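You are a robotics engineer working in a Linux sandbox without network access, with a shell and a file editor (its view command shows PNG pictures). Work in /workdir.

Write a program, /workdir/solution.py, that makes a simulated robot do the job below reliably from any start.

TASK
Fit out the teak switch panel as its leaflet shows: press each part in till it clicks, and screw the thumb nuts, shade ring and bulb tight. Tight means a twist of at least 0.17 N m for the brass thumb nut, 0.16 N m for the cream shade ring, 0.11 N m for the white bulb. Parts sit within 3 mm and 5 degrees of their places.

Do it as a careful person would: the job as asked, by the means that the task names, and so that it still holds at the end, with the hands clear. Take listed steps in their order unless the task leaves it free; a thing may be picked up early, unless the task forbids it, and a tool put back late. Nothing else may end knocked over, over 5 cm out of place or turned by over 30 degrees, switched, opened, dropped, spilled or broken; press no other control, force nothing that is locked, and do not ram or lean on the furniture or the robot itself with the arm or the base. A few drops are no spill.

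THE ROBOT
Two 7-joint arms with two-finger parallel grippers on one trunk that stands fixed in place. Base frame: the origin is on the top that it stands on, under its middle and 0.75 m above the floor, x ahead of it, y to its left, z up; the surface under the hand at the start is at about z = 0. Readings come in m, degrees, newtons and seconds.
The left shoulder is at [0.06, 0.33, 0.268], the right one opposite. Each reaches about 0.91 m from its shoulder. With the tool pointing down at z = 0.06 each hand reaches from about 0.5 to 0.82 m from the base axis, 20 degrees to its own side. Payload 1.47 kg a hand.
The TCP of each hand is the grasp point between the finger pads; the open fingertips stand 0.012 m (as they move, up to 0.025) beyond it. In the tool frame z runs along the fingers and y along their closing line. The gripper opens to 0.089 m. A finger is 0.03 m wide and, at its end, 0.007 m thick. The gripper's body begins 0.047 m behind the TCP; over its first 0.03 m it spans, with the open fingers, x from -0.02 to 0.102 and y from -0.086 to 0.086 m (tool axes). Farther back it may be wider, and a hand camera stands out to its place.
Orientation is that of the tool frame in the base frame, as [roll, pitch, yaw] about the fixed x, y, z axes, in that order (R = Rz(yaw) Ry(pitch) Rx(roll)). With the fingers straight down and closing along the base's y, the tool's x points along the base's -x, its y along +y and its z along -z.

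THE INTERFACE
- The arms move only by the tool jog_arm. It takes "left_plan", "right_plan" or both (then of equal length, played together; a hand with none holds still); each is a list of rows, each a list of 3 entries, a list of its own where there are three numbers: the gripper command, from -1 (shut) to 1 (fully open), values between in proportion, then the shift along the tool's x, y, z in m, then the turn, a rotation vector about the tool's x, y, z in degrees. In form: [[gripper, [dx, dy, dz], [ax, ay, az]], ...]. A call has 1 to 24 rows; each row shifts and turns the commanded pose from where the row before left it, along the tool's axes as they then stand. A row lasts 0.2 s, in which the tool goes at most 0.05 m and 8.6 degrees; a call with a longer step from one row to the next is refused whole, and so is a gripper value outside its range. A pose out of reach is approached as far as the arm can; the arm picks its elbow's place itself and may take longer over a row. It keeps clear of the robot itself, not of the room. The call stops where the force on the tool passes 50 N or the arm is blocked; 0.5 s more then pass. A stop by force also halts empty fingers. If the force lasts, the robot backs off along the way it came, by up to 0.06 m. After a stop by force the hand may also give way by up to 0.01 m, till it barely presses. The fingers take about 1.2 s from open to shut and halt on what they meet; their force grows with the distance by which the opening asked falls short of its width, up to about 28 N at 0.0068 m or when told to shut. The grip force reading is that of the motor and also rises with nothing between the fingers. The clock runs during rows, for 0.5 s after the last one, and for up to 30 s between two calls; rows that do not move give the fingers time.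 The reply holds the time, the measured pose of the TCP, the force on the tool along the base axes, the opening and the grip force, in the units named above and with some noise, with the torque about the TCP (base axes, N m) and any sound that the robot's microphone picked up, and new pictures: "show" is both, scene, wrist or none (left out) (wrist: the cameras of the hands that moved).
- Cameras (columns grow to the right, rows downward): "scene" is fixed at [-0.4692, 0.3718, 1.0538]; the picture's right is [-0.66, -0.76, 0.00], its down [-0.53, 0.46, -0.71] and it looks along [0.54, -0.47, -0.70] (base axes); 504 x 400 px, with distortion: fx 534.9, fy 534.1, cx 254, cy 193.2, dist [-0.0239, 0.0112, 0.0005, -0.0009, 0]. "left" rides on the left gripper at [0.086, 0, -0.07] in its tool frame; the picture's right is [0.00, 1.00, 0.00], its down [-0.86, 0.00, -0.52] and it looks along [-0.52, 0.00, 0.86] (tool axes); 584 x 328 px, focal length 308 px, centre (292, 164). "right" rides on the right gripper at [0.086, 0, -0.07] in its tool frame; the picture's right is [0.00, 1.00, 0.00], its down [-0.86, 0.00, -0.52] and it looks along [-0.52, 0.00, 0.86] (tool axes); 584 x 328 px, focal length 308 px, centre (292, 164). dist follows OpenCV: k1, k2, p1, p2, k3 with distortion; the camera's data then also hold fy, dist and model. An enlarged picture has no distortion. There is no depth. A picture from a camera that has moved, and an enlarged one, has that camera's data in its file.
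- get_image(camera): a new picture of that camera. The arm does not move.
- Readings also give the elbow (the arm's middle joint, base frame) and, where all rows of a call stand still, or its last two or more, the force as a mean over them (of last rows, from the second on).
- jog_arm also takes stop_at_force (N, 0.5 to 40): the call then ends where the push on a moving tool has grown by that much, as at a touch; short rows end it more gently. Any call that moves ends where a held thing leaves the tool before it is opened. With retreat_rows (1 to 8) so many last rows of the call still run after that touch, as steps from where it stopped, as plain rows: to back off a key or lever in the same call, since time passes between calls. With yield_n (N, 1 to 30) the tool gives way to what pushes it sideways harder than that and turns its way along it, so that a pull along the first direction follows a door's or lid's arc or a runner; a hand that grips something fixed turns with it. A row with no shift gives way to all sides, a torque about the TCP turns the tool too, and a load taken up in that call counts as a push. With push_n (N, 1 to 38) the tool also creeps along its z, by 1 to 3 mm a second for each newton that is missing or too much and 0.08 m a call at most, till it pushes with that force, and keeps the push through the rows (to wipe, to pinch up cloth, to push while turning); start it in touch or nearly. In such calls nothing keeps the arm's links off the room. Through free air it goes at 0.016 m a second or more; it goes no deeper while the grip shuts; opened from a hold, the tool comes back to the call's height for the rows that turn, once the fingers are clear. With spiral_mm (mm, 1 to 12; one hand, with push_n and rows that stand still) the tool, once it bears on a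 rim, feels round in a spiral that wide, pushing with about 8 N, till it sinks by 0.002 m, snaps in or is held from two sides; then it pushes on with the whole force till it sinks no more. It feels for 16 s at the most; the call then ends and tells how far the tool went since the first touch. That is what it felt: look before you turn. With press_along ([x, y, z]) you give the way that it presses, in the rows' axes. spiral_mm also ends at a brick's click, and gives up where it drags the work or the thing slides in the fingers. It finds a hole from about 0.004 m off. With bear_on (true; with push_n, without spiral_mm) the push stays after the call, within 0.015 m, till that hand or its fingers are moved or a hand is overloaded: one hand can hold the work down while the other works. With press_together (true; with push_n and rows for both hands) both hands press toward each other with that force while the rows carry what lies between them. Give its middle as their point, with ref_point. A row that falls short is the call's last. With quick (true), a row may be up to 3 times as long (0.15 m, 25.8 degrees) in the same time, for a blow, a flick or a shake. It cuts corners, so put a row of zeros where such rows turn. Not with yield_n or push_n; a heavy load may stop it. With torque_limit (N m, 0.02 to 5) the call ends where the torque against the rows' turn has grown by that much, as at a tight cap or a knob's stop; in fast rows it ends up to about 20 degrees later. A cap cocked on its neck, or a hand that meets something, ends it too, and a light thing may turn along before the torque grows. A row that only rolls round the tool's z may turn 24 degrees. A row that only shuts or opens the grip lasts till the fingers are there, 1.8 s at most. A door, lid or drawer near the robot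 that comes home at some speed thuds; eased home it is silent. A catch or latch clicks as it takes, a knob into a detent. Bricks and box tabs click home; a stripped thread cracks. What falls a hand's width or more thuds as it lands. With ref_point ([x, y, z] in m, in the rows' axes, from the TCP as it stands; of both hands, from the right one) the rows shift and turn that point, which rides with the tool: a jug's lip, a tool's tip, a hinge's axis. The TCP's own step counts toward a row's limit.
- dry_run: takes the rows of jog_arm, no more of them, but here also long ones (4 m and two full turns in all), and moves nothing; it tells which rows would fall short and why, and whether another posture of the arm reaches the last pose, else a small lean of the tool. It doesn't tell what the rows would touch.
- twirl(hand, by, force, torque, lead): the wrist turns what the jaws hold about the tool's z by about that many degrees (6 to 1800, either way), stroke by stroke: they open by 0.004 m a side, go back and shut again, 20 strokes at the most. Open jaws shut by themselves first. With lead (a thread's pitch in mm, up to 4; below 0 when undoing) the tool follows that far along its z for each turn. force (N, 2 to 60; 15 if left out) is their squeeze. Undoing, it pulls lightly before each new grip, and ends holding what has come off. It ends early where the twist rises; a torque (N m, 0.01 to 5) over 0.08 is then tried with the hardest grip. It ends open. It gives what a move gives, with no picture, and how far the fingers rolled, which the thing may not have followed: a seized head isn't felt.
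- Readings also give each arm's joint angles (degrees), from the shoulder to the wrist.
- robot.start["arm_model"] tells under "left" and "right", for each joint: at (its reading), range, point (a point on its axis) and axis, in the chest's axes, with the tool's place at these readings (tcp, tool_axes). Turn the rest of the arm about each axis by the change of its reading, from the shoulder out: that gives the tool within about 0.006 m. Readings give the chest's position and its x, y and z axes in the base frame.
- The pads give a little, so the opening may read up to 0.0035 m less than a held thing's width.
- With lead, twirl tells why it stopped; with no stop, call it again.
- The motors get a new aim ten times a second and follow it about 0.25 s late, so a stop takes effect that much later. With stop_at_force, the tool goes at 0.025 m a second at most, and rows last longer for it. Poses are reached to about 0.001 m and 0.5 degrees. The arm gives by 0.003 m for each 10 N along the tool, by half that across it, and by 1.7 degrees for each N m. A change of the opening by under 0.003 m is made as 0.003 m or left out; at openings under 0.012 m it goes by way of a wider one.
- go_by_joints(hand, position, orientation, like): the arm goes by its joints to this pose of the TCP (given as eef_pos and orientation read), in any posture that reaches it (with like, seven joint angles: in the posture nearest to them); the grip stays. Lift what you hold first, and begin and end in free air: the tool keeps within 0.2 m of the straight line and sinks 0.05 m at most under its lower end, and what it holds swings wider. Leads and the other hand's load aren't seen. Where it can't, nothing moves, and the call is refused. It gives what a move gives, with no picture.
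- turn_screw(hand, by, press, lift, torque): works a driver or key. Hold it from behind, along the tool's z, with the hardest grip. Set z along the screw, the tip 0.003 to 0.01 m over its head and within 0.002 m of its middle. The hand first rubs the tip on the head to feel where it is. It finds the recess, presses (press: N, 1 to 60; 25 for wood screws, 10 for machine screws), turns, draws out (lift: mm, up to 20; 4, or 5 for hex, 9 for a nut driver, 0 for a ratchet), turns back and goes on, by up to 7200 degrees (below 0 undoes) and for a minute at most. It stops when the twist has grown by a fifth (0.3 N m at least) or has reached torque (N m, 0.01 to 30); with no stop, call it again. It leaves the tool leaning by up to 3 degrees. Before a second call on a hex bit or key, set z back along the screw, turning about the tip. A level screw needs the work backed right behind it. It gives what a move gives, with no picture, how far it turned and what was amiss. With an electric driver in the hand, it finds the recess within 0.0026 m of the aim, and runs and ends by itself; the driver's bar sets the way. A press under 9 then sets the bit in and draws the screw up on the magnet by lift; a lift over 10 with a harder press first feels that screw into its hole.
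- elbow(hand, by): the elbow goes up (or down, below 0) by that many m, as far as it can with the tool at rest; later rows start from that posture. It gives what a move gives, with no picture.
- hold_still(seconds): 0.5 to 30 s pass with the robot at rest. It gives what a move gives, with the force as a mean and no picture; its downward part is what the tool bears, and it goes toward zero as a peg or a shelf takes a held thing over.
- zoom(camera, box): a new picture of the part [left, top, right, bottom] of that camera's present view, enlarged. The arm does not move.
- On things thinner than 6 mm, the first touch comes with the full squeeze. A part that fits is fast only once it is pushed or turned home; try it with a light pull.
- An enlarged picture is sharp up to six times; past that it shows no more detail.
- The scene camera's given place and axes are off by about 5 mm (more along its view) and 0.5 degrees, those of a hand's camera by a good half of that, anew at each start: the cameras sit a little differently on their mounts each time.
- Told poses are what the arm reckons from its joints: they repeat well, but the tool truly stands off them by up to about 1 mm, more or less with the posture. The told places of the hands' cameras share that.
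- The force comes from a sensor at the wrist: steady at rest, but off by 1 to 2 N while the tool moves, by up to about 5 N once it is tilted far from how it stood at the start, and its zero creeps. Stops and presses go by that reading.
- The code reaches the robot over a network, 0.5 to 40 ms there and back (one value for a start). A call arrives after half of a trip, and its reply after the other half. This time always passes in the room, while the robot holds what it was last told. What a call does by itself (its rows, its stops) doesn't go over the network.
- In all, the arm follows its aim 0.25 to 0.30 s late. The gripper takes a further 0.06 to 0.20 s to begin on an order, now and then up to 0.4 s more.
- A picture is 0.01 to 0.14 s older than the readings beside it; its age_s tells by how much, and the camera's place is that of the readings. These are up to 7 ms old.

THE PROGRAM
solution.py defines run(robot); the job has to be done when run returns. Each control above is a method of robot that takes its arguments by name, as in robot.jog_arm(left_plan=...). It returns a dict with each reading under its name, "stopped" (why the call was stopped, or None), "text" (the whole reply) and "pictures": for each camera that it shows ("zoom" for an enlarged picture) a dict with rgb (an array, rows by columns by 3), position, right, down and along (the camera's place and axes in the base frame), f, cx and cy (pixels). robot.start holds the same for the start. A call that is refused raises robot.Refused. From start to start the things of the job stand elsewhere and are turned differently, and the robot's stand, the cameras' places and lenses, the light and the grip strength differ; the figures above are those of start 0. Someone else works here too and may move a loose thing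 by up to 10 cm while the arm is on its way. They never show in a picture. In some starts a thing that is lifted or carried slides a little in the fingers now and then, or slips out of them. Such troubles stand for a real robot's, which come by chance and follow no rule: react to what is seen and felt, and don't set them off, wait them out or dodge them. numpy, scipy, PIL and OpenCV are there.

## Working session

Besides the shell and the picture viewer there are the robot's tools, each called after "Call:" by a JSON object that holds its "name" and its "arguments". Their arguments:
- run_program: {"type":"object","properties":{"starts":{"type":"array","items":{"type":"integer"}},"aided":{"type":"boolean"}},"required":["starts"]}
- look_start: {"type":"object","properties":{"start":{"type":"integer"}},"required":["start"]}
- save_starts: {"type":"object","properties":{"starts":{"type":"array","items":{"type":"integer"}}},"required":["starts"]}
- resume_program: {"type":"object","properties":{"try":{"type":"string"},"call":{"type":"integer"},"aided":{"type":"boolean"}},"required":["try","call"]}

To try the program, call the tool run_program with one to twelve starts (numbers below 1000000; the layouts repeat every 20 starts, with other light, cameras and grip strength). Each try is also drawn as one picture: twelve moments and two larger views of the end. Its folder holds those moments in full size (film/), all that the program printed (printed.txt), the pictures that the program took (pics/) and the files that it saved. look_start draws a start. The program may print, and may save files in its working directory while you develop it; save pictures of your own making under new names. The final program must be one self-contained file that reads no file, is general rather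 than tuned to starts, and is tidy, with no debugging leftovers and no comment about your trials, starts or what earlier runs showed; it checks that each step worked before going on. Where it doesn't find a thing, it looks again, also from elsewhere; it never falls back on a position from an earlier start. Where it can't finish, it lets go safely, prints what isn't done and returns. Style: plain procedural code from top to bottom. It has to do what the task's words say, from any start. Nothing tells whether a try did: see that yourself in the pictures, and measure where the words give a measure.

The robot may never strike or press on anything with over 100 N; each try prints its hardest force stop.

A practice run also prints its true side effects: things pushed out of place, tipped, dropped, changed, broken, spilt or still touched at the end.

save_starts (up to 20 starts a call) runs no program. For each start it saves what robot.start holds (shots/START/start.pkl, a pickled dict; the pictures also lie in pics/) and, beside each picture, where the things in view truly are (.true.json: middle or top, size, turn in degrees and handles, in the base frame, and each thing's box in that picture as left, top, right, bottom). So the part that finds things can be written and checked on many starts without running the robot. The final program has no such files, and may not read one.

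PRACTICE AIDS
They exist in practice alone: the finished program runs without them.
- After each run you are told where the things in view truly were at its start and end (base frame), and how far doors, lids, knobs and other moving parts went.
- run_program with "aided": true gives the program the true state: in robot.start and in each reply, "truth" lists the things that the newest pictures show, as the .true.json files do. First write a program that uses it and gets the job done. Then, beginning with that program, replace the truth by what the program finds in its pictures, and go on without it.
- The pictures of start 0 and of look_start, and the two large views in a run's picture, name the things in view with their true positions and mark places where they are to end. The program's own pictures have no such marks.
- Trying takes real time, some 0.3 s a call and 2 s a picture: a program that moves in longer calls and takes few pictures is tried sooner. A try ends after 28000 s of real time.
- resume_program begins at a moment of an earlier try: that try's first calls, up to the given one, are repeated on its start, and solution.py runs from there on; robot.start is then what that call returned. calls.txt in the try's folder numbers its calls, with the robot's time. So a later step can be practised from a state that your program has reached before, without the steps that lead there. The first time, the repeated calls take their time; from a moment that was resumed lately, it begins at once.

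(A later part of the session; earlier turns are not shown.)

```bash
cd /workdir/dev; wc -l g1.py r0.py k1.py p0.py c0.py v0.py d0.py l0.py j0.py x5.py; cat mk.sh; cat g1.py r0.py k1.py
```

```text
   123 g1.py
   141 r0.py
    70 k1.py
   158 p0.py
   502 c0.py
   184 v0.py
   302 d0.py
   222 l0.py
   599 j0.py
    24 x5.py
  2325 total
#!/bin/bash
cd /workdir/dev
cat g1.py r0.py k1.py p0.py c0.py v0.py d0.py l0.py j0.py x5.py $@ | grep -v '^from [a-z][0-9] import' | grep -v DEVONLY > ../solution.py
python3 -m py_compile ../solution.py; python3 -m pyflakes ../solution.py 2>/dev/null | head
import functools
import heapq
import itertools

import cv2
import numpy as np
from scipy.spatial import ConvexHull
from scipy.spatial.transform import Rotation

MM = 0.001
UP = np.array([0.0, 0.0, 1.0])

# ---------------------------------------------------------------- poses


def turn(axis, degrees):
    """4x4 turn about the x, y or z axis."""
    pose = np.eye(4)
    i, j = {"x": (1, 2), "y": (2, 0), "z": (0, 1)}[axis]
    c, s = np.cos(np.radians(degrees)), np.sin(np.radians(degrees))
    pose[i, i], pose[i, j], pose[j, i], pose[j, j] = c, -s, s, c
    return pose


def shift(x=0.0, y=0.0, z=0.0):
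    pose = np.eye(4)
    pose[:3, 3] = x, y, z
    return pose


def step_pose(step):
    """Pose from three shifts (m) and a rotation vector (rad)."""
    pose = shift(*step[:3])
    pose[:3, :3] = cv2.Rodrigues(np.array(step[3:], float))[0]
    return pose


def pose_step(pose):
    return np.r_[pose[:3, 3], Rotation.from_matrix(pose[:3, :3]).as_rotvec()]


def inverse(pose):
    back = np.eye(4)
    back[:3, :3] = pose[:3, :3].T
    back[:3, 3] = -pose[:3, :3].T @ pose[:3, 3]
    return back


def carried(pose, points):
    return np.asarray(points) @ pose[:3, :3].T + pose[:3, 3]


def apart(a, b):
    """Distance (m) and angle (degrees) between two poses."""
    cosine = (np.sum(a[:3, :3] * b[:3, :3]) - 1) / 2
    return np.linalg.norm(a[:3, 3] - b[:3, 3]), np.degrees(np.arccos(np.clip(cosine, -1, 1)))


def heading(direction):
    return np.degrees(np.arctan2(direction[1], direction[0]))


# ---------------------------------------------------------------- shapes (given in mm)


def oblong(width, depth, z, radius=0.01, x=0.0, y=0.0):
    angles = np.radians([0, 45, 90] if radius > 0.5 else [45])
    points = []
    for quarter, (sx, sy) in enumerate([(1, 1), (-1, 1), (-1, -1), (1, -1)]):
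        for a in angles + quarter * np.pi / 2:
            points.append([x + sx * (width / 2 - radius) + radius * np.cos(a),
                           y + sy * (depth / 2 - radius) + radius * np.sin(a), z])
    return np.array(points) * MM


def circle(radius, z, x=0.0, y=0.0):
    a = np.linspace(0, 2 * np.pi, 24 if radius > 4.5 else 12, endpoint=False)
    return np.stack([x + radius * np.cos(a), y + radius * np.sin(a), z + 0 * a], 1) * MM


def block(width, depth, low, high, radius=2.0, bevels=(0.0, 0.0), taper=0.0):
    """Corner points of a block with rounded uprights and bevelled lower and upper rims."""
    levels = [(low, bevels[0]), (low + bevels[0], 0), (high - bevels[1], taper), (high, taper + bevels[1])]
    return np.vstack([oblong(width - 2 * less, depth - 2 * less, z, max(radius - less + taper, 0.6))
                      for z, less in levels])


def turned(profile, x=0.0, y=0.0):
    """Corner points of a round body from (radius, height) pairs."""
    return np.vstack([circle(radius, z, x, y) for radius, z in profile])


def convex_body(points):
    """Faces and edges of the hull of some points; each edge knows the normals on its two sides."""
    hull = ConvexHull(points)
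    normals = hull.equations[:, :3]
    edges = []
    for face, (corners, neighbours) in enumerate(zip(hull.simplices, hull.neighbors)):
        for k, other in enumerate(neighbours):
            if other > face and normals[face] @ normals[other] < 0.99999:
                edges.append([points[corners[k - 1]], points[corners[k - 2]], normals[face], normals[other]])
    return {"points": points[hull.vertices], "planes": np.unique(hull.equations.round(6), axis=0),
            "edges": np.array(edges)}


def make_shape(bodies, marks=()):
    """A shape of convex bodies; marks are closed outlines, anticlockwise as seen from outside."""
    bodies = [convex_body(points) for points in bodies]
    edges = [body["edges"] for body in bodies]
    for outline in marks:
        following = np.roll(outline, -1, 0)
        normal = np.cross(outline, following).sum(0)
        normal = np.tile(normal / np.linalg.norm(normal), (len(outline), 1))
        edges.append(np.stack([outline, following, normal, normal], 1))
    edges = np.vstack(edges)
    bend = np.sum(edges[:, 2] * edges[:, 3], 1)
    points = np.vstack([body["points"] for body in bodies])
    middle = (points.min(0) + points.max(0)) / 2
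    return {"bodies": bodies, "marks": marks, "edges": edges, "sharp": (bend < 0.4) | (bend > 0.99999),
            "points": points, "low": points.min(0), "high": points.max(0), "middle": middle, "radius": np.linalg.norm(points - middle, axis=1).max()}


def log(*a): pass  # DEVONLY
from g1 import *

# ---------------------------------------------------------------- moving the arms

HANDS = ("left", "right")
WIDEST = 0.0887
SHOULDER = {"left": np.array([0.06, 0.33, 0.268]), "right": np.array([0.06, -0.33, 0.268])}
state = {"aim": {}, "grip": {}, "told mount": {}, "mount": {}, "table tint": {}, "things": [], "held": None,
         "lost": set(), "busy": "right", "calibrated": [], "clicks": 0, "misses": 0}


class Setback(Exception):
    """Something didn't go as meant; the step is tried again from a fresh look."""


def tool_pose(hand):
    reading = state["reading"]
    pose = shift(*reading[hand + "_eef_pos"])
    pose[:3, :3] = Rotation.from_euler("xyz", reading[hand + "_orientation"], degrees=True).as_matrix()
    return pose


def joint_angles(hand):
    return np.array(state["reading"][hand + "_joint angles"])


def finger_gap(hand):
    return state["reading"][hand + "_finger_gap"]


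def tip_reach(gap):
    """How far the fingertips stand beyond the TCP at this opening."""
    return np.sqrt(0.055 ** 2 - (0.0355 - (WIDEST - gap) / 2) ** 2) - 0.030


def raised(pose, height):
    return shift(z=height) @ pose


def call(control, **arguments):
    """Runs a control that gives readings, and keeps them."""
    state["reading"] = getattr(state["robot"], control)(**arguments)
    state["clicks"] += any(line.startswith("heard") and ("snap" in line or "click" in line)
                           for line in state["reading"]["text"].splitlines())
    for hand in HANDS:
        distance, angle = apart(state["aim"][hand], tool_pose(hand))
        if distance > 0.002 or angle > 1.2:
            state["aim"][hand] = tool_pose(hand)
    trace(control, arguments)  # DEV
    return state["reading"]


def poses_between(start, poses, pace, swing):
    """Poses on the straight ways from pose to pose, at most pace (m) and swing (degrees) apart."""
    steps = []
    for goal in poses:
        step = pose_step(inverse(start) @ goal)
        count = int(np.ceil(max(1, np.linalg.norm(step[:3]) / pace, np.degrees(np.linalg.norm(step[3:])) / swing)))
        steps += [start @ step_pose(step * done / count) for done in range(1, count + 1)]
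        start = goal
    return steps


def rows_through(hand, poses, pace, swing):
    steps = [state["aim"][hand]] + poses_between(state["aim"][hand], poses, pace, swing)
    moves = [pose_step(inverse(start) @ goal) for start, goal in zip(steps, steps[1:])]
    return [[state["grip"][hand], move[:3].tolist(), np.degrees(move[3:]).tolist()] for move in moves]


def still_rows(hand, count):
    return [[state["grip"][hand], [0.0, 0.0, 0.0], [0.0, 0.0, 0.0]]] * count


def play(hand, poses, pace, rest, **options):
    """Sends the rows that lead through the poses; tells whether they all ran and left the tool near the last."""
    steps = poses_between(state["aim"][hand], poses, pace, 8.4)
    while steps:
        leg, steps = steps[:21], steps[21:]
        rows = rows_through(hand, leg, 0.049, 8.5) + still_rows(hand, 0 if steps else rest)
        state["aim"][hand] = leg[-1]
        stopped = call("jog_arm", **{hand + "_plan": rows}, **options)["stopped"]
        distance, angle = apart(leg[-1], tool_pose(hand))
        if stopped or distance > 0.025 or angle > 10:
            state["aim"][hand] = tool_pose(hand)
            return False
    return True


def jog(hand, poses, pace=0.045, rest=1, **options):
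    """Moves the tool through the poses and makes up for a small miss; tells whether it got to the last one."""
    if not play(hand, poses, pace, rest, **options):
        return False
    for again in (not options, not options, False):
        distance, angle = apart(poses[-1], tool_pose(hand))
        if not again or (distance < 0.002 and angle < 1.2):
            break
        log("SETTLE", round(distance, 4), round(angle, 1))  # DEV
        hold(hand, 1)
        state["aim"][hand] = tool_pose(hand)
        if not play(hand, poses[-1:], 0.01, 1):
            return False
    return distance < 0.003 and angle < 2


def hold(hand, count=2, **options):
    reply = call("jog_arm", **{hand + "_plan": still_rows(hand, count)}, **options)
    if options:
        state["aim"][hand] = tool_pose(hand)
    return reply


def push(hand, force, count=6, **options):
    """Presses straight down with this force; the tool gives way sideways, so that nothing is wedged or dragged."""
    hold(hand, count, push_n=force, press_along=(-tool_pose(hand)[2, :3]).tolist(), **(options or {"yield_n": 1}))


def grip_command(opening):
    return float(np.clip(2 * opening / WIDEST - 1, -1, 1))


def set_fingers(hand, opening):
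    state["grip"][hand] = grip_command(opening)
    return hold(hand, 1)


def rehearse(hand, poses):
    """What the robot says of taking the tool straight through these poses."""
    answer = state["robot"].dry_run(**{hand + "_plan": rows_through(hand, poses, 1.0, 170)})["text"]
    return answer


def in_reach(hand, poses):
    answer = rehearse(hand, poses)  # DEV
    if "fall short" in answer: log("   dry", len(poses), answer[:260])  # DEV
    return "fall short" not in answer  # DEV
    return "fall short" not in rehearse(hand, poses)


def attainable(hand, *poses):
    """Whether the arm has some posture, clear of the robot, for each of these poses."""
    return all("no clear posture" not in rehearse(hand, [pose]) for pose in poses)
from r0 import *

# ---------------------------------------------------------------- the arm's postures

JOINT_RANGE = np.array([[-172, 172], [-115, 116], [-172, 172], [5, 180.7], [-172, 172], [-5, 175], [-170, 170]])
UPPER_ARM = np.array([0.0525, 0.0, 0.293])
FOREARM = np.array([-0.0775, 0.0, 0.3425])
WRIST = np.array([-0.076, 0.0, 0.247])
JOINT_SENSE = {"left": np.array([-1, 1, -1, 1, -1, 1, -1]), "right": np.ones(7)}


def turns(axis, degrees):
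    return Rotation.from_euler(axis, np.reshape(degrees, (-1, 1)), degrees=True).as_matrix()


def posture_of(hand, joints):
    """Where the elbow and the wrist lie and how the tool stands at these joint angles."""
    angles = joints * JOINT_SENSE[hand]
    elbow = shift(*SHOULDER[hand]) @ turn("z", angles[0]) @ turn("y", angles[1]) @ turn("z", angles[2]) @ shift(*UPPER_ARM)
    wrist = elbow @ turn("y", angles[3]) @ shift(*FOREARM) @ turn("z", angles[4]) @ turn("y", angles[5])
    tool = wrist @ shift(*WRIST) @ turn("z", angles[6] + 180)
    return {"joints": joints, "tool": tool, "elbow": elbow[:3, 3], "wrist": wrist[:3, 3]}


def easiest_posture(hand, tool, like=None):
    """The elbow-up posture of least strain for a tool pose, near another posture if one is given; None out of reach."""
    shoulder = SHOULDER[hand]
    roll = np.arange(-168.0, 169, 3)
    wrist_axes = tool[:3, :3] @ turns("z", -roll - 180)
    line = tool[:3, 3] - wrist_axes @ WRIST - shoulder
    span = np.linalg.norm(line, axis=1)
    line /= span[:, None]
    upper, fore = np.linalg.norm(UPPER_ARM), np.linalg.norm(FOREARM)
    crook = np.arctan2(UPPER_ARM[0], UPPER_ARM[2]) - np.arctan2(FOREARM[0], FOREARM[2])
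    bend = np.arccos(np.clip((span ** 2 - upper ** 2 - fore ** 2) / (2 * upper * fore), -1, 1)) + crook
    inner = UPPER_ARM + turns("y", np.degrees(bend)) @ FOREARM
    lean = np.arctan2(inner[:, 0], inner[:, 2])
    along = np.sum(wrist_axes[:, :, 1] * line, 1)
    side = wrist_axes[:, :, 1] - along[:, None] * line
    size = np.linalg.norm(side, axis=1) + 1e-9
    side /= size[:, None]
    cosine = -along / size / np.tan(bend - lean)
    best = None
    for way in (1, -1):
        sine = way * np.sqrt(np.clip(1 - cosine ** 2, 0, 1))
        normal = side * np.clip(cosine, -1, 1)[:, None] + np.cross(line, side) * sine[:, None]
        arm = np.stack([normal, np.cross(line, normal), line], 2) @ turns("y", -np.degrees(lean))
        rest = (arm @ turns("y", np.degrees(bend))).transpose(0, 2, 1) @ wrist_axes
        flip = np.where(arm[:, 2, 0] < 0, 1, -1)
        joints = np.degrees([np.arctan2(flip * arm[:, 1, 2], flip * arm[:, 0, 2]),
                             flip * np.arccos(np.clip(arm[:, 2, 2], -1, 1)),
                             np.arctan2(flip * arm[:, 2, 1], -flip * arm[:, 2, 0]), bend,
                             np.arctan2(-rest[:, 0, 1], rest[:, 1, 1]), np.arctan2(-rest[:, 2, 0], rest[:, 2, 2]),
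                             np.radians(roll)]).T
        room = np.minimum(joints - JOINT_RANGE[:, 0], JOINT_RANGE[:, 1] - joints)
        strain = (joints[:, 2] / 50) ** 2 + (joints[:, 4] / 100) ** 2
        strain += np.sum(np.exp(-room / [9, 9, 9, 4, 9, 9, 20]), 1)
        strain += np.exp((span - upper - fore) / 0.015) * 2
        if like:
            strain += np.sum(((joints * JOINT_SENSE[hand] - like["joints"]) / 40) ** 2, 1)
        strain[(room.min(1) < 0) | (np.abs(cosine) > 1) | (span > upper + fore - 0.002)] = np.inf
        k = strain.argmin()
        if np.isfinite(strain[k]) and (best is None or strain[k] < best["strain"]):
            best = {"joints": joints[k] * JOINT_SENSE[hand], "strain": strain[k], "tool": tool,
                    "elbow": shoulder + arm[k] @ UPPER_ARM, "wrist": shoulder + line[k] * span[k]}
    return best


def forearm(posture):
    return np.linspace(posture["wrist"], posture["elbow"], 5)
```

```bash
cd /workdir/dev; cat p0.py c0.py
```

```text
from k1 import *

# ---------------------------------------------------------------- the parts (mm, z up from the foot)


def side_marks(width, places, breadth, low, high):
    """Outlines of the brass contacts on both long sides of a leg."""
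    outlines = []
    for y in places:
        outline = np.array([[width / 2, y + dy * breadth / 2, z]
                            for dy, z in ((-1, low), (1, low), (1, high), (-1, high))]) * MM
        outlines += [outline, outline * [-1, -1, 1]]
    return outlines


def dome(radius, middle, height, angles):
    return [(radius * np.cos(a), middle + height * np.sin(a)) for a in np.radians(angles)]


def pins(radius, length):
    return [turned([(radius - 0.6, 0), (radius, 1), (radius, length)], x) for x in (-9.5, 9.5)]


def module_shape(top):
    return make_shape([block(20.2, 38.2, 0, 18, 1.5, (2, 0)), block(24, 46, 18, 30.2, 1.7, (1, 1)), top],
                      side_marks(20.2, (-10.1, 10.1), 5.4, 7.5, 12.3))


BOARD_TOP = 33
SLOTS = [-117 + 29 * number for number in range(7)]
STUDS = (-143, 83)
NEAR_ROW, FAR_ROW = -45, 38
BOARD = make_shape(
    [block(330, 160, 0, BOARD_TOP, 4), turned([(27, BOARD_TOP), (27, 40.7), (23.5, 44.2)], 112, FAR_ROW),
     turned([(18, 44.2), (18, 66.5), (17, 67.5)], 112, FAR_ROW)]
    + [turned([(radius, low), (radius, high)], x, NEAR_ROW)
       for x in STUDS for radius, low, high in ((8, BOARD_TOP, 45.5), (2.8, 45.5, 68))],
    [oblong(21, 39, BOARD_TOP, x=x, y=NEAR_ROW) for x in SLOTS] + [oblong(39, 39, BOARD_TOP, x=134, y=NEAR_ROW)]
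    + [oblong(47, 39, BOARD_TOP, x=x, y=FAR_ROW) for x in (-38, 26)]
    + [oblong(23, 45, BOARD_TOP, x=x, y=FAR_ROW) for x in (-135, -95)] + [circle(14.3, 67.5, 112, FAR_ROW)])
RACK = make_shape([block(170, 56, 0, 22, 3)],
                  [circle(13.7, 22, 58)] + [circle(3, 22, x + side) for x in (2, -60) for side in (-9.5, 9.5)])

# The least and the most by which a colour is lighter, warmer and greener than the table.
COLOURS = {"table": ((-0.8, -0.09, -0.03), (0.27, 0.09, 0.03)), "teak": ((-0.9, 0.15, -0.12), (0.2, 0.6, -0.02)),
           "oak": ((-0.6, 0.1, 0.0), (0.4, 0.6, 0.12)), "cream": ((0.12, -0.24, -0.02), (0.8, -0.05, 0.05)),
           "white": ((-0.2, -2, -0.25), (2, -0.2, 0.03)), "grey": ((-0.7, -0.6, -0.09), (0.45, -0.2, 0.02)),
           "black": ((-4, -0.7, -0.11), (0.0, -0.16, 0.02)), "plain": ((-4, -0.7, -0.11), (2, -0.16, 0.02)),
           "brown": ((-2, -0.25, -0.22), (0.1, 0.55, -0.075)), "red": ((-2, 0, -1), (0.5, 2, -0.22)),
           "brass": ((-1.5, -0.3, 0.075), (1.5, 2, 0.6)), "green": ((-2, -0.9, 0.07), (1, -0.05, 1)),
           "blue": ((-1, -3, -0.5), (1, -0.62, 0.3)), "dark": ((-5, -2, -0.3), (-0.2, 2, 0.07))}


def side_grip(bearing, width, half, low, high, cost=0.0, middle=0):
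    """Two opposite faces to hold a part by: how far apart, half their breadth, their lower and upper end, their middle."""
    return {"frame": turn("z", bearing), "width": width, "half": half, "low": low, "high": high, "cost": cost,
            "middle": middle, "deepest": low + 2}


def end_grip(length):
    """A hold on a plug that lies flat, between its pins and its head."""
    return dict(side_grip(0, length, 9, -3, 3, 3), frame=shift(z=length / 2 * MM) @ turn("x", 90), deepest=-99)


# "turns" is how many turns about z look alike (0: round), "entry" how far above its seat a part first touches (mm),
# "solid" how much of its outline its colour fills, "rests" what it can lie on, and "deck" the height of a flat top.
# "thread" holds the pitch (mm), the twist to ask for (N m), the squeeze (N) and the thread's length (mm).
MODULE_GRIPS = [side_grip(0, 46, 11, 18, 30), side_grip(90, 24, 22, 18, 30)]
SWITCH = {"shape": module_shape(block(13, 23.6, 30.2, 44, 2, (0, 1), 1.2)), "turns": 2, "entry": 17.5,
          "grips": MODULE_GRIPS + [side_grip(90, 12.6, 10, 31, 44, 0.8), side_grip(0, 23, 5, 31, 44, 1.5)]}
SOCKET = {"shape": make_shape([block(45.5, 37.6, 0, 17.7, 1.5, (1.5, 0)), block(52, 46, 17.7, 30, 3)],
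                              [circle(2.75, 30, x) for x in (-9.5, 9.5)] + [circle(2.4, 30.2, 0, y) for y in (-17, 17)]),
          "turns": 2, "rests": "foot flank side head", "entry": 17.5,
          "grips": [side_grip(0, 46, 23, 18, 30), side_grip(90, 52, 20, 18, 30)]}
KINDS = {
    "board": {"shape": BOARD, "colour": "teak", "turns": 1, "solid": 0.6, "deck": BOARD_TOP},
    "rack": {"shape": RACK, "colour": "oak", "turns": 1, "solid": 0.5, "deck": 22},
    "cover strip": {"shape": make_shape([block(250, 54, 0, 10, 4.4)],
                                        [oblong(16, 28, 10, x=29 * number) for number in range(-3, 4)]
                                        + [circle(3.1, 10, x) for x in (-113, 113)]),
                    "colour": "cream", "turns": 2, "solid": 0.6, "deck": 10, "entry": 23,
                    "grips": [side_grip(0, 54, 20, 0, 10, abs(x) / 25, x) for x in (0, -25, 25, -50, 50)]},
    "red module": dict(SWITCH, colour="red"),
    "white module": dict(SWITCH, colour="white"),
    "brown module": dict(SWITCH, colour="brown"),
    "bell module": {"shape": module_shape(turned([(6.3, 30.2), (6, 43), (5.2, 44)])), "colour": "black", "turns": 2,
                    "entry": 17.5, "grips": MODULE_GRIPS + [side_grip(bearing, 12.3, 2, 31, 44, 2) for bearing in (0, 90)]},
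    "thumb nut": {"shape": make_shape([turned([(7.9, 0), (7.9, 6.4)]), turned([(11.85, 6.4), (11.85, 18)])],
                                      [circle(3.15, 18), circle(3.15, 0)[::-1]]),
                  "colour": "brass", "turns": 0, "rests": "foot side head", "entry": 12, "thread": (1.0, 0.24, 15, 6),
                  "grips": [side_grip(0, 23.7, 2, 6.5, 18)]},
    "fuse carrier": {"shape": make_shape([block(22.3, 44.3, 0, 18, 1.5, (1.5, 0)), block(28, 52, 18, 29.5, 3.2, (1.2, 1.8)),
                                          block(15.8, 41.2, 29.5, 44.2, 4, (0, 1.5), 1)],
                                         side_marks(22.3, (-14, 14), 7, 4.5, 14)
                                         + [circle(4.6, 44.4, 0, y) for y in (-11, 11)]),
                     "colour": "white", "turns": 2, "entry": 17.5,
                     "grips": [side_grip(0, 52, 11, 18, 29), side_grip(90, 28, 23, 18, 29),
                               side_grip(90, 15.5, 17, 30, 44, 0.6), side_grip(0, 41, 5, 30, 44, 1)]},
    "white socket": dict(SOCKET, colour="white"),
    "brown socket": dict(SOCKET, colour="brown"),
    "shade ring": {"shape": make_shape([turned([(26.75, 0), (26.75, 16)])], [circle(18.9, 16), circle(18.9, 0)[::-1]]),
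                   "colour": "cream", "turns": 0, "rests": "foot side", "solid": 0.3, "entry": 23,
                   "thread": (2.0, 0.23, 15, 3.5), "grips": [side_grip(0, 53.5, 2, 1, 16)]},
    "regulator": {"shape": make_shape([block(37.5, 37.5, 0, 18, 1.5, (1.5, 0)), block(46, 46, 18, 30, 3.4, (1, 1)),
                                       turned([(3, 30), (3, 41), (2, 42)])]),
                  "colour": "grey", "turns": 4, "rests": "foot side", "entry": 17.5,
                  "grips": [side_grip(bearing, 46, 20, 18, 30) for bearing in (0, 90)]},
    "bulb": {"shape": make_shape([turned([(11.1, 0), (12.6, 2), (12.6, 21.5)]),
                                  turned([(13.5, 21.5), (15.8, 32.8), (18.8, 41.8)]),
                                  turned([(18.8, 41.8)] + dome(22.9, 54.8, 23.2, [-18, 0, 20, 40, 60, 80]))]),
             "colour": "white", "turns": 0, "rests": "foot side", "entry": 21, "thread": (3.0, 0.16, 12, 6),
             "grips": [side_grip(0, 45.8, 3, 46, 62)]},
    "knob": {"shape": make_shape([turned([(14, 0), (13.2, 20)])], [circle(9, 20), circle(3.2, 0)[::-1]]),
             "colour": "plain", "turns": 0, "rests": "foot side head", "solid": 0.7, "entry": 11,
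             "grips": [side_grip(0, 28, 2, 2, 20)]},
    "charger": {"shape": make_shape(pins(1.9, 16.5) + [block(36, 22, 16.5, 60, 4, (1.5, 1.5))]), "colour": "black",
                "turns": 2, "rests": "side flank head", "entry": 16, "plug": True,
                "grips": [side_grip(90, 36, 9, 19, 58), side_grip(0, 22, 15, 19, 58), end_grip(60)]},
    "night light": {"shape": make_shape(pins(2.3, 15.6) + [block(36, 26, 15.6, 35.4, 5.6, (1.5, 2)),
                                                           turned([(12.2, 35.4)] + dome(12.4, 50, 12, [0, 25, 50, 75]))]),
                    "colour": "green", "turns": 2, "rests": "foot side flank", "entry": 16, "plug": True,
                    "grips": [side_grip(90, 36, 9, 17, 34), side_grip(0, 26, 14, 17, 34), end_grip(62)]},
}

# The leaflet's steps: the parts of each, and where their feet sit on the board (x, y, z in mm).
ROW = ["red", "white", "white", "brown", "white", "brown", "bell"]
STEPS = [[(colour + " module", (x, NEAR_ROW, 15)) for colour, x in zip(ROW, SLOTS)],
         [("cover strip", (-30, NEAR_ROW, 46))],
         [("thumb nut", (x, NEAR_ROW, 56)) for x in STUDS],
         [("fuse carrier", (x, FAR_ROW, 15)) for x in (-135, -95)],
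         [("white socket", (-38, FAR_ROW, 15.5)), ("brown socket", (26, FAR_ROW, 15.5))],
         [("shade ring", (112, FAR_ROW, 44.2)), ("regulator", (134, NEAR_ROW, 15))],
         [("bulb", (112, FAR_ROW, 46)), ("knob", (134, NEAR_ROW, 45.5))],
         [("charger", (-38, FAR_ROW, 29.5)), ("night light", (26, FAR_ROW, 29.5))]]


def rest_poses(name):
    """The ways a kind of thing can lie on a level face, the usual one first, each with the headings that tell it apart."""
    kind = KINDS[name]
    shape, turns = kind["shape"], kind["turns"]
    if "deck" in kind:
        return [(np.eye(4), np.arange(0, 360 / turns, 3))]
    planes = ConvexHull(shape["points"]).equations
    ways = {"foot": np.eye(4), "side": turn("x", 90), "head": turn("x", 180), "flank": turn("y", 90)}
    rests = []
    for way in [ways[word] for word in kind.get("rests", "foot flank side").split()]:
        rate = planes[:, :3] @ -way[2, :3]
        face = planes[np.argmax(rate / -(planes[:, :3] @ shape["middle"] + planes[:, 3]))]
        pose = np.eye(4)
        pose[:3, :3] = Rotation.align_vectors([-UP], [way[:3, :3] @ face[:3]])[0].as_matrix() @ way[:3, :3]
        pose = shift(*-carried(pose, shape["middle"])[:2], -face[3]) @ pose
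        level = abs(pose[2, 2]) > 0.99
        rests.append((pose, np.arange(0, (360 / turns if turns else 1) if level else 360, 12)))
    return rests


PARTS = [name for name in KINDS if "deck" not in KINDS[name]]
RESTS = {name: rest_poses(name) for name in KINDS}
from p0 import *

# ---------------------------------------------------------------- keeping clear


def box_points(low, high, spacing):
    """Points (m) over the surface of a box that is given in mm."""
    axes = [np.linspace(a, b, int(np.ceil(abs(b - a) / spacing)) + 1) for a, b in zip(low, high)]
    grid = np.stack(np.meshgrid(*axes), -1).reshape(-1, 3)
    return grid[np.any((grid == low) | (grid == high), 1)] * MM


def gripper_boxes(opening, width):
    """Boxes (mm, tool frame) of one finger and its links, at this opening round a thing of this width."""
    inner, tip = opening / MM / 2, tip_reach(width) / MM
    return [((-16, inner, tip - 10), (16, inner + 7, tip)), ((-16, inner, tip - 43), (16, inner + 13, tip - 10)),
            ((-17, inner, tip - 62), (17, inner + 20, tip - 43)), ((-19, 20, -80), (19, min(inner + 51, 87), tip - 62))]


GRIPPER_BULK = np.vstack([box_points((-27, -53, -80), (27, 53, -45), 14), box_points((-55, -45, -130), (40, 45, -80), 16),
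                          box_points((68, -16, -105), (111, 16, -68), 11), box_points((-40, -40, -250), (40, 40, -130), 20)])
COLUMN = make_shape([turned([(63, 0), (63, 10)]), turned([(50, 10), (50, 150), (70, 200), (70, 330)])])
MAST = make_shape([turned([(48, 0), (48, 70)]), turned([(22, 70), (22, 900)])])
# What the first look round doesn't cover may hold a wall (ahead), or other work and its leaflet (to the left).
UNSEEN = [(make_shape([block(200, 3000, 0, 1000)]), shift(0.76)), (make_shape([block(700, 500, 0, 160)]), shift(0.35, 0.97)),
          (make_shape([np.vstack([oblong(250, 600, 0), oblong(100, 600, 270, x=75)])]), shift(0.6, 0.89))]


@functools.lru_cache(maxsize=None)
def gripper_points(opening, width):
    """Points over the fingers, and over the rest of the gripper."""
    boxes = gripper_boxes(opening, width)
    fingers = np.vstack([box_points(low, high, 4.5) for low, high in boxes[:2]])
    links = np.vstack([box_points(low, high, 10) for low, high in boxes[2:]])
    return np.vstack([fingers, fingers * [1, -1, 1]]), np.vstack([links, links * [1, -1, 1], GRIPPER_BULK])


def finger_shape(gap):
    """Both fingers as they stand in the hand's own pictures."""
    outline = [(gap / MM / 2 + y, tip_reach(gap) / MM + z) for y, z in ((0, 0), (7, 0), (0, -62), (21, -62))]
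    return dict(make_shape([np.array([[x, side * y, z] for x in (-16, 16) for y, z in outline]) * MM
                            for side in (1, -1)]), halo=MM)


def trunk():
    return [(MAST, np.eye(4))] + [(COLUMN, shift(*SHOULDER[hand][:2])) for hand in HANDS]


def clearance(points, obstacles, enough):
    """The least distance from the points to the obstacles, up to enough; below 0 inside one."""
    least, low, high = enough, points.min(0), points.max(0)
    for shape, pose in obstacles:
        middle = carried(pose, shape["middle"])
        if np.linalg.norm(middle - np.clip(middle, low, high)) > shape["radius"] + max(least, 0):
            continue
        local = carried(inverse(pose), points)
        local = local[np.all((local > shape["low"] - least) & (local < shape["high"] + least), 1)]
        for body in shape["bodies"] if len(local) else []:
            least = min(least, (local @ body["planes"][:, :3].T + body["planes"][:, 3]).max(1).min())
    return least


def surroundings(*without):
    """Shapes and poses of all that is known to stand on the table, and of the unseen room round it."""
    return trunk() + UNSEEN + [(thing["shape"], thing["pose"]) for thing in state["things"]
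                                   if not any(thing is other for other in without)]


def middle_of(thing):
    return carried(thing["pose"], thing["shape"]["middle"])


def the(name):
    return next((thing for thing in state["things"] if thing["kind"] == name), None)


def loose_parts():
    return [thing for thing in state["things"] if thing["kind"] in PARTS and "seat" not in thing]


def forget(things):
    state["things"] = [thing for thing in state["things"] if not any(thing is other for other in things)]


def skin(shape):
    """Points over a shape, close enough together to tell its distance from other things."""
    if "skin" not in shape:
        runs = [np.linspace(start, end, 2 + int(np.linalg.norm(end - start) / 0.008)) for start, end in shape["edges"][:, :2]]
        shape["skin"] = np.unique(np.vstack(runs).round(3), axis=0)
    return shape["skin"]


def gap_between(one, other, enough=0.05):
    return min(clearance(carried(a["pose"], skin(a["shape"])), [(b["shape"], b["pose"])], enough)
< truncated lines 253-350 >
...s e:
        log("JOINTS REFUSED", str(e)[:200])  # DEV
        return False
    if np.abs(joint_angles(hand) - posture["joints"]).max() > 12: log("JOINTS OFF", (joint_angles(hand) - posture["joints"]).round())  # DEV
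    if reply["stopped"]:
        raise Setback("the arm was stopped on its way")
    if apart(tool, tool_pose(hand))[0] < 0.002:
        state["aim"][hand] = tool
    return True


def go_straight(hand, goal, after, points):
    """Takes the tool straight to a pose if the way is open and it can go on from there. Tells whether it did."""
    if not line_clear(state["aim"][hand], goal, points) or not in_reach(hand, [goal, *after]):
        return False
    there = jog(hand, [goal])
    if state["reading"]["stopped"]:
        raise Setback("the arm was stopped on its way")
    return there


def lookout(hand, bearing):
    """A high station near this bearing with nothing else near."""
    side = 1 if hand == "left" else -1
    return station(hand, side * np.clip(side * bearing, -50, 80))


def straighten(hand):
    """Draws a hand that stands high in to a lookout and lets the arm take its easiest posture there."""
    start = state["aim"][hand]
    rest = lookout(hand, bearing_of(hand, start))
    drawn_in = shift(*(rest["tool"] - start)[:3, 3]) @ start
    if line_clear(start, drawn_in, own_points(hand)):
        jog(hand, [drawn_in])
    if tool_pose(hand)[2, 3] > 0.28:
        by_joints(hand, rest)


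def swings(hand, there, height, points):
    """Yields lists of postures by which the arm can swing to stand over a posture, at about this height."""
    now, goal = posture_of(hand, joint_angles(hand)), there["tool"]
    midway = lookout(hand, (bearing_of(hand, now["tool"]) + bearing_of(hand, goal)) / 2)
    for pose in poses_over(hand, goal, height - goal[2, 3]) if goal[2, 3] < height - 0.01 else [goal]:
        over = easiest_posture(hand, pose, there)
        if over and np.abs(over["joints"] - there["joints"]).max() < 100 and line_clear(pose, goal, points):
            via = posture_of(hand, np.r_[midway["joints"][:6], (now["joints"][6] + over["joints"][6]) / 2])
            for stops in ([over], [via, over]) if height > CRUISE[0] else [[over]]:
                if all(swing_clear(hand, first, last, points) for first, last in zip([now] + stops, stops)):
                    yield stops


def swing_over(hand, there, points, lowest):
    """Rises no higher than need be and swings the arm to stand over a posture. Returns the posture reached, or None."""
    for height in [height for height in CRUISE if height >= lowest]:
        if tool_pose(hand)[2, 3] < height - 0.01:
            rise(hand, height - tool_pose(hand)[2, 3])
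        stops = next(swings(hand, there, height, points), None)
        if stops and all(by_joints(hand, stop) for stop in stops):
            return stops[-1]
    return None


def travel(hand, goal, after=(), lowest=0.0):
    """Takes the tool, and what it holds, over all that stands on the table to a pose in free air from which it can go
    on through some more poses. Tells whether it got there."""
    points = own_points(hand)
    there = easiest_posture(hand, goal, easiest_posture(hand, after[0]) if after else None)
    if not there:
        return False
    if np.abs(there["joints"] - joint_angles(hand)).max() < 30 and go_straight(hand, goal, after, points):
        return True
    over = swing_over(hand, there, points, lowest)
    if not over:
        log("TRAVEL no swing")  # DEV
        straighten(hand)
        over = swing_over(hand, there, points, lowest)
    if not over or go_straight(hand, goal, after, points):
        return bool(over)
    log("TRAVEL no descent")  # DEV
    return (over["tool"] is not goal and swing_clear(hand, over, there, points) and by_joints(hand, there)
            and go_straight(hand, goal, after, points))


def reach(hand, goal, after=()):
    if not travel(hand, goal, after):
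        raise Setback("there is no way for the arm")


# An arm that waits stands out on its own side, where it leaves the most room for the other; it comes and goes by its gate.
GATE = {"left": station("left", 80), "right": station("right", -80)}
PARKING = {"left": station("left", 130, 0.52, 0.3), "right": station("right", -130, 0.52, 0.3)}


def is_parked(hand):
    return apart(PARKING[hand]["tool"], tool_pose(hand))[0] < 0.02


def park(hand):
    if not is_parked(hand):
        reach(hand, GATE[hand]["tool"])
        by_joints(hand, PARKING[hand])


def use(hand):
    """Gets one hand ready for work, with the other out of its way."""
    park(other_hand(hand))
    state["busy"] = hand
    if is_parked(hand):
        by_joints(hand, GATE[hand])


# ---------------------------------------------------------------- choosing a grasp

LEANS = (0, -12, 12, -22, 22, -32, 32, -40, 40, -45, 45, -50, 50, -55, 55)
BACK = 0.075
STROKE = 90
GENTLE, STEEP = 25, 56
STRAIGHT_DOWN = -31


def cheapest_first(entries, *tests):
    """Yields the entries, cheapest first. Each test adds to an entry's cost, and is only made when it matters."""
    queue = [(entry["cost"], number, 0, entry) for number, entry in enumerate(entries)]
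    heapq.heapify(queue)
    while queue:
        cost, number, done, entry = heapq.heappop(queue)
        if done == len(tests):
            yield dict(entry, cost=cost)
        else:
            cost += tests[done](entry)
            if np.isfinite(cost):
                heapq.heappush(queue, (cost, number, done + 1, entry))


def remembering(function):
    """A function of a hand, a pose and some sizes that works each answer out only once."""
    answers = {}

    def answer(hand, pose, *sizes):
        key = (hand, (pose.round(4) + 0.0).tobytes(), *sizes)
        if key not in answers:
            answers[key] = function(hand, pose, *sizes)
        return answers[key]
    return answer


posture_at = remembering(easiest_posture)


def strain_at(hand, *tools):
    """The greatest strain at some poses; infinite if one is out of reach or the wrist must unwind between them."""
    postures = [posture_at(hand, tool) for tool in tools]
    if not all(postures) or np.ptp([posture["joints"][6] for posture in postures]) > 150:
        return np.inf
    return max(posture["strain"] for posture in postures)


def finger_place(grip, lean, poses):
    """The tool's pose in a part's frame that lays the pads best on a grip's faces, clear of the table at all poses."""
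    across = np.array([np.cos(np.radians(lean)), -np.sin(np.radians(lean))])
    ahead = np.array([across[1], -across[0]])
    face = np.stack(np.meshgrid(np.linspace(-1, 1, 7) * grip["half"] + grip["middle"],
                                np.linspace(grip["low"], grip["high"], 9)), -1).reshape(-1, 2)
    centre = face.mean(0)
    tips = centre + np.stack(np.meshgrid(np.arange(-20, 20.1, 2), np.arange(-20, 20.1, 1)), -1).reshape(-1, 2)
    for side in (-16, 16):
        if grip["cost"] or across[0] > 0.5:
            tips = tips[(tips + side * across)[:, 1] >= grip["deepest"]]
        for pose in poses:
            up = (pose @ grip["frame"])[2]
            tips = tips[(tips + side * across) @ up[[0, 2]] + up[3] / MM - abs(up[1]) * (grip["width"] / 2 + 12) >= 2.5]
    offsets = face[None] - tips[:, None]
    touched = (np.abs(offsets @ across) < 15) & (offsets @ ahead < -1) & (offsets @ ahead > -34)
    if not touched.any():
        return None, np.inf
    aside = np.abs(touched @ face[:, 0] / np.maximum(touched.sum(1), 1) - grip["middle"])
    cost = 0.12 / (touched.mean(1) + 0.01) + aside / 15 + np.linalg.norm(tips - 13 * ahead - centre, axis=1) / 40
    along, height = tips[cost.argmin()] * MM
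    tool = shift(along, 0, height) @ turn("y", lean) @ turn("x", 180) @ shift(z=-tip_reach(grip["width"] * MM))
    return grip["frame"] @ tool, cost.min() + grip["cost"]


def slant(tool):
    return np.degrees(np.arccos(np.clip(-tool[2, 2], -1, 1)))


def askew_pose(pose, degrees):
    """A pose turned about the upright through its own place."""
    return shift(*pose[:3, 3]) @ turn("z", degrees) @ shift(*-pose[:3, 3]) @ pose


def pick_pose(pose, grasp):
    return askew_pose(pose, grasp["askew"]) @ grasp["hold"]


def grasps(name, pose, landing, hands, steepest=STEEP, makeshift=False):
    """Ways to hold a part that lies at this pose, so that it can also be set down as landing shows. Makeshift ways hold
    it by one end, or come askew and turn it as the fingers shut."""
    kind = KINDS[name]
    floors = {0.0} | {other["pose"][2, 3] + KINDS[other["kind"]]["deck"] * MM for other in state["things"]
                      if "deck" in KINDS.get(other["kind"], {}) and other["kind"] != name
                      and clearance(carried(pose, kind["shape"]["points"]), [(other["shape"], other["pose"])], 1) < 0.02}
    ends = [dict(grip, half=5, middle=side * grip["half"], cost=grip["cost"] + 1.5)
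            for grip in kind["grips"] for side in (1, -1) if makeshift and grip["half"] >= 15]
    found = []
    for grip, bearing in itertools.product(kind["grips"] + ends, range(0, 1 if kind["turns"] else 180, 30)):
        grip = dict(grip, frame=turn("z", bearing) @ grip["frame"])
        up, up_later = (pose @ grip["frame"])[2], (landing @ grip["frame"])[2]
        if max(abs(up[1]), abs(up_later[1])) > 0.45:
            continue
        askews = (0, -15, 15, -30, 30) if makeshift and min(2 * grip["half"], 30) >= grip["width"] else [0]
        for lean, floor in itertools.product(np.degrees(np.arctan2(up_later[0], up_later[2])) + LEANS, floors):
            axes = grip["frame"] @ turn("y", lean) @ turn("x", 180)
            if slant(pose @ axes) > STEEP or slant(landing @ axes) > steepest:
                continue
            held, cost = finger_place(grip, lean, [raised(pose, -floor), landing])
            cost += (slant(landing @ axes) / 30) ** 2 + (slant(pose @ axes) / 60) ** 2
            for hand, roll, askew in itertools.product(hands, (0, 180), askews) if np.isfinite(cost) else []:
                hold = held @ turn("z", roll)
                flat_sight = (slant(landing @ hold @ turn("y", STRAIGHT_DOWN)) / 62) ** 4
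                found.append({"hand": hand, "hold": hold, "width": grip["width"] * MM, "askew": askew,
                              "cost": cost + flat_sight + abs(askew) / 8 + 0.4 * (hand != state["busy"])})
    return found


def picking(pose, obstacles):
    """Two tests for grasps of a part at this pose: the arm's strain, and the room for the opened fingers."""
    @remembering
    def room(hand, tool, width, span):
        if not np.isfinite(strain_at(hand, tool @ shift(z=-BACK))):
            return np.inf, 0
        return min((crowding(hand, tool, gripper_points(span + spare, width), obstacles) + 0.003 / spare, span + spare)
                   for spare in (0.016, 0.011, 0.007))

    def roomy(grasp):
        span = round(grasp["width"] + 0.04 * abs(np.sin(np.radians(grasp["askew"]))), 4)
        cost, grasp["opening"] = room(grasp["hand"], pick_pose(pose, grasp), grasp["width"], span)
        return cost
    return (lambda grasp: 0.6 * strain_at(grasp["hand"], pick_pose(pose, grasp))), roomy


def placing(obstacles):
    """Two tests for grasps with a goal: the arm's strain there, and the room for the fingers to let go."""
    room = remembering(lambda hand, tool, width: crowding(hand, tool, gripper_points(width + 0.008, width), obstacles))

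    def tools(plan):
        return [plan["goal"] @ plan["hold"] @ turn("z", roll) for roll in plan.get("rolls", [0])]
    return (lambda plan: strain_at(plan["hand"], *tools(plan)),
            lambda plan: max(room(plan["hand"], tool, plan["width"]) for tool in tools(plan)))


def alike_turns(name):
    """The turns about its own z after which a part looks the same."""
    return [turn("z", angle) for angle in np.arange(0, 360, 360 / (KINDS[name]["turns"] or 12))]


def seat_grasps(name, pose, seat, steepest=GENTLE):
    """Each grasp of a part at this pose with each way to turn it into its seat."""
    kind = KINDS[name]
    steepest, rolls = (1, [0, STROKE / 2, STROKE]) if "thread" in kind else (STEEP if "plug" in kind else steepest, [0])
    return [dict(grasp, goal=seat @ alike, seating=True, rolls=rolls)
            for grasp in grasps(name, pose, seat, state["calibrated"], steepest) for alike in alike_turns(name)]


def direct_plans(thing, seat, steepest, unheeded=()):
    """Ways to take a part straight to its seat, best first."""
    reach, room = picking(thing["pose"], surroundings(*unheeded))
    reach_later, room_later = placing(surroundings(thing, *unheeded))
    yield from cheapest_first(seat_grasps(thing["kind"], thing["pose"], seat, steepest), reach, reach_later, room, room_later)


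def best_of_each_hand(entries, count, *tests):
    return [entry for hand in HANDS for entry in
            itertools.islice(cheapest_first([entry for entry in entries if entry["hand"] == hand], *tests), count)]


def resting_poses(name):
    """One pose for each side that a part can lie on; a plug doesn't stand on its pins."""
    poses = [rest @ alike for rest, _ in RESTS[name] for alike in alike_turns(name)
             if rest[2, 2] < 0.9 or "plug" not in KINDS[name]]
    return list({(pose[2, :3].round(2) + 0.0).tobytes(): pose for pose in reversed(poses)}.values())


def landings(thing):
    """The ways to set a part down on the table: as it lies, or nearer to upright."""
    poses = resting_poses(thing["kind"])
    same = max(poses, key=lambda pose: pose[2, :3] @ thing["pose"][2, :3])
    return [same] + [pose for pose in poses if pose[2, 2] > same[2, 2] + 0.4]


def ferry_plans(thing, seat, spots, unheeded=()):
    """Ways to set a part down on a free spot from where it can go to its seat (or anywhere, with no seat), best first."""
    name, others = thing["kind"], surroundings(thing, *unheeded)
    plans = []
    for landing in landings(thing) if spots else []:
        choices = grasps(name, thing["pose"], landing, HANDS, makeshift=True)
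        picks = best_of_each_hand(choices, 8, *picking(thing["pose"], surroundings(*unheeded)))
        onward = None if seat is None else best_of_each_hand(seat_grasps(name, landing, seat), 6, *placing(others))
        for (spot, cost), angle in itertools.product(spots if onward != [] else [], range(0, 360, 30)):
            goal = shift(*spot) @ turn("z", angle) @ landing
            plans += [dict(pick, goal=goal, onward=onward, seating=False, cost=pick["cost"] + cost - 4 * landing[2, 2]
                           + min((later["cost"] for later in onward or []), default=0)) for pick in picks]
    ways_on = {}

    def way_on(plan):
        key = plan["goal"].tobytes()
        if plan["onward"] and key not in ways_on:
            best = next(cheapest_first(plan["onward"], *picking(plan["goal"], others)), {"cost": np.inf})
            ways_on[key] = best["cost"] - min(later["cost"] for later in plan["onward"])
        return ways_on.get(key, 0)
    yield from cheapest_first(plans, *placing(others), way_on)
```

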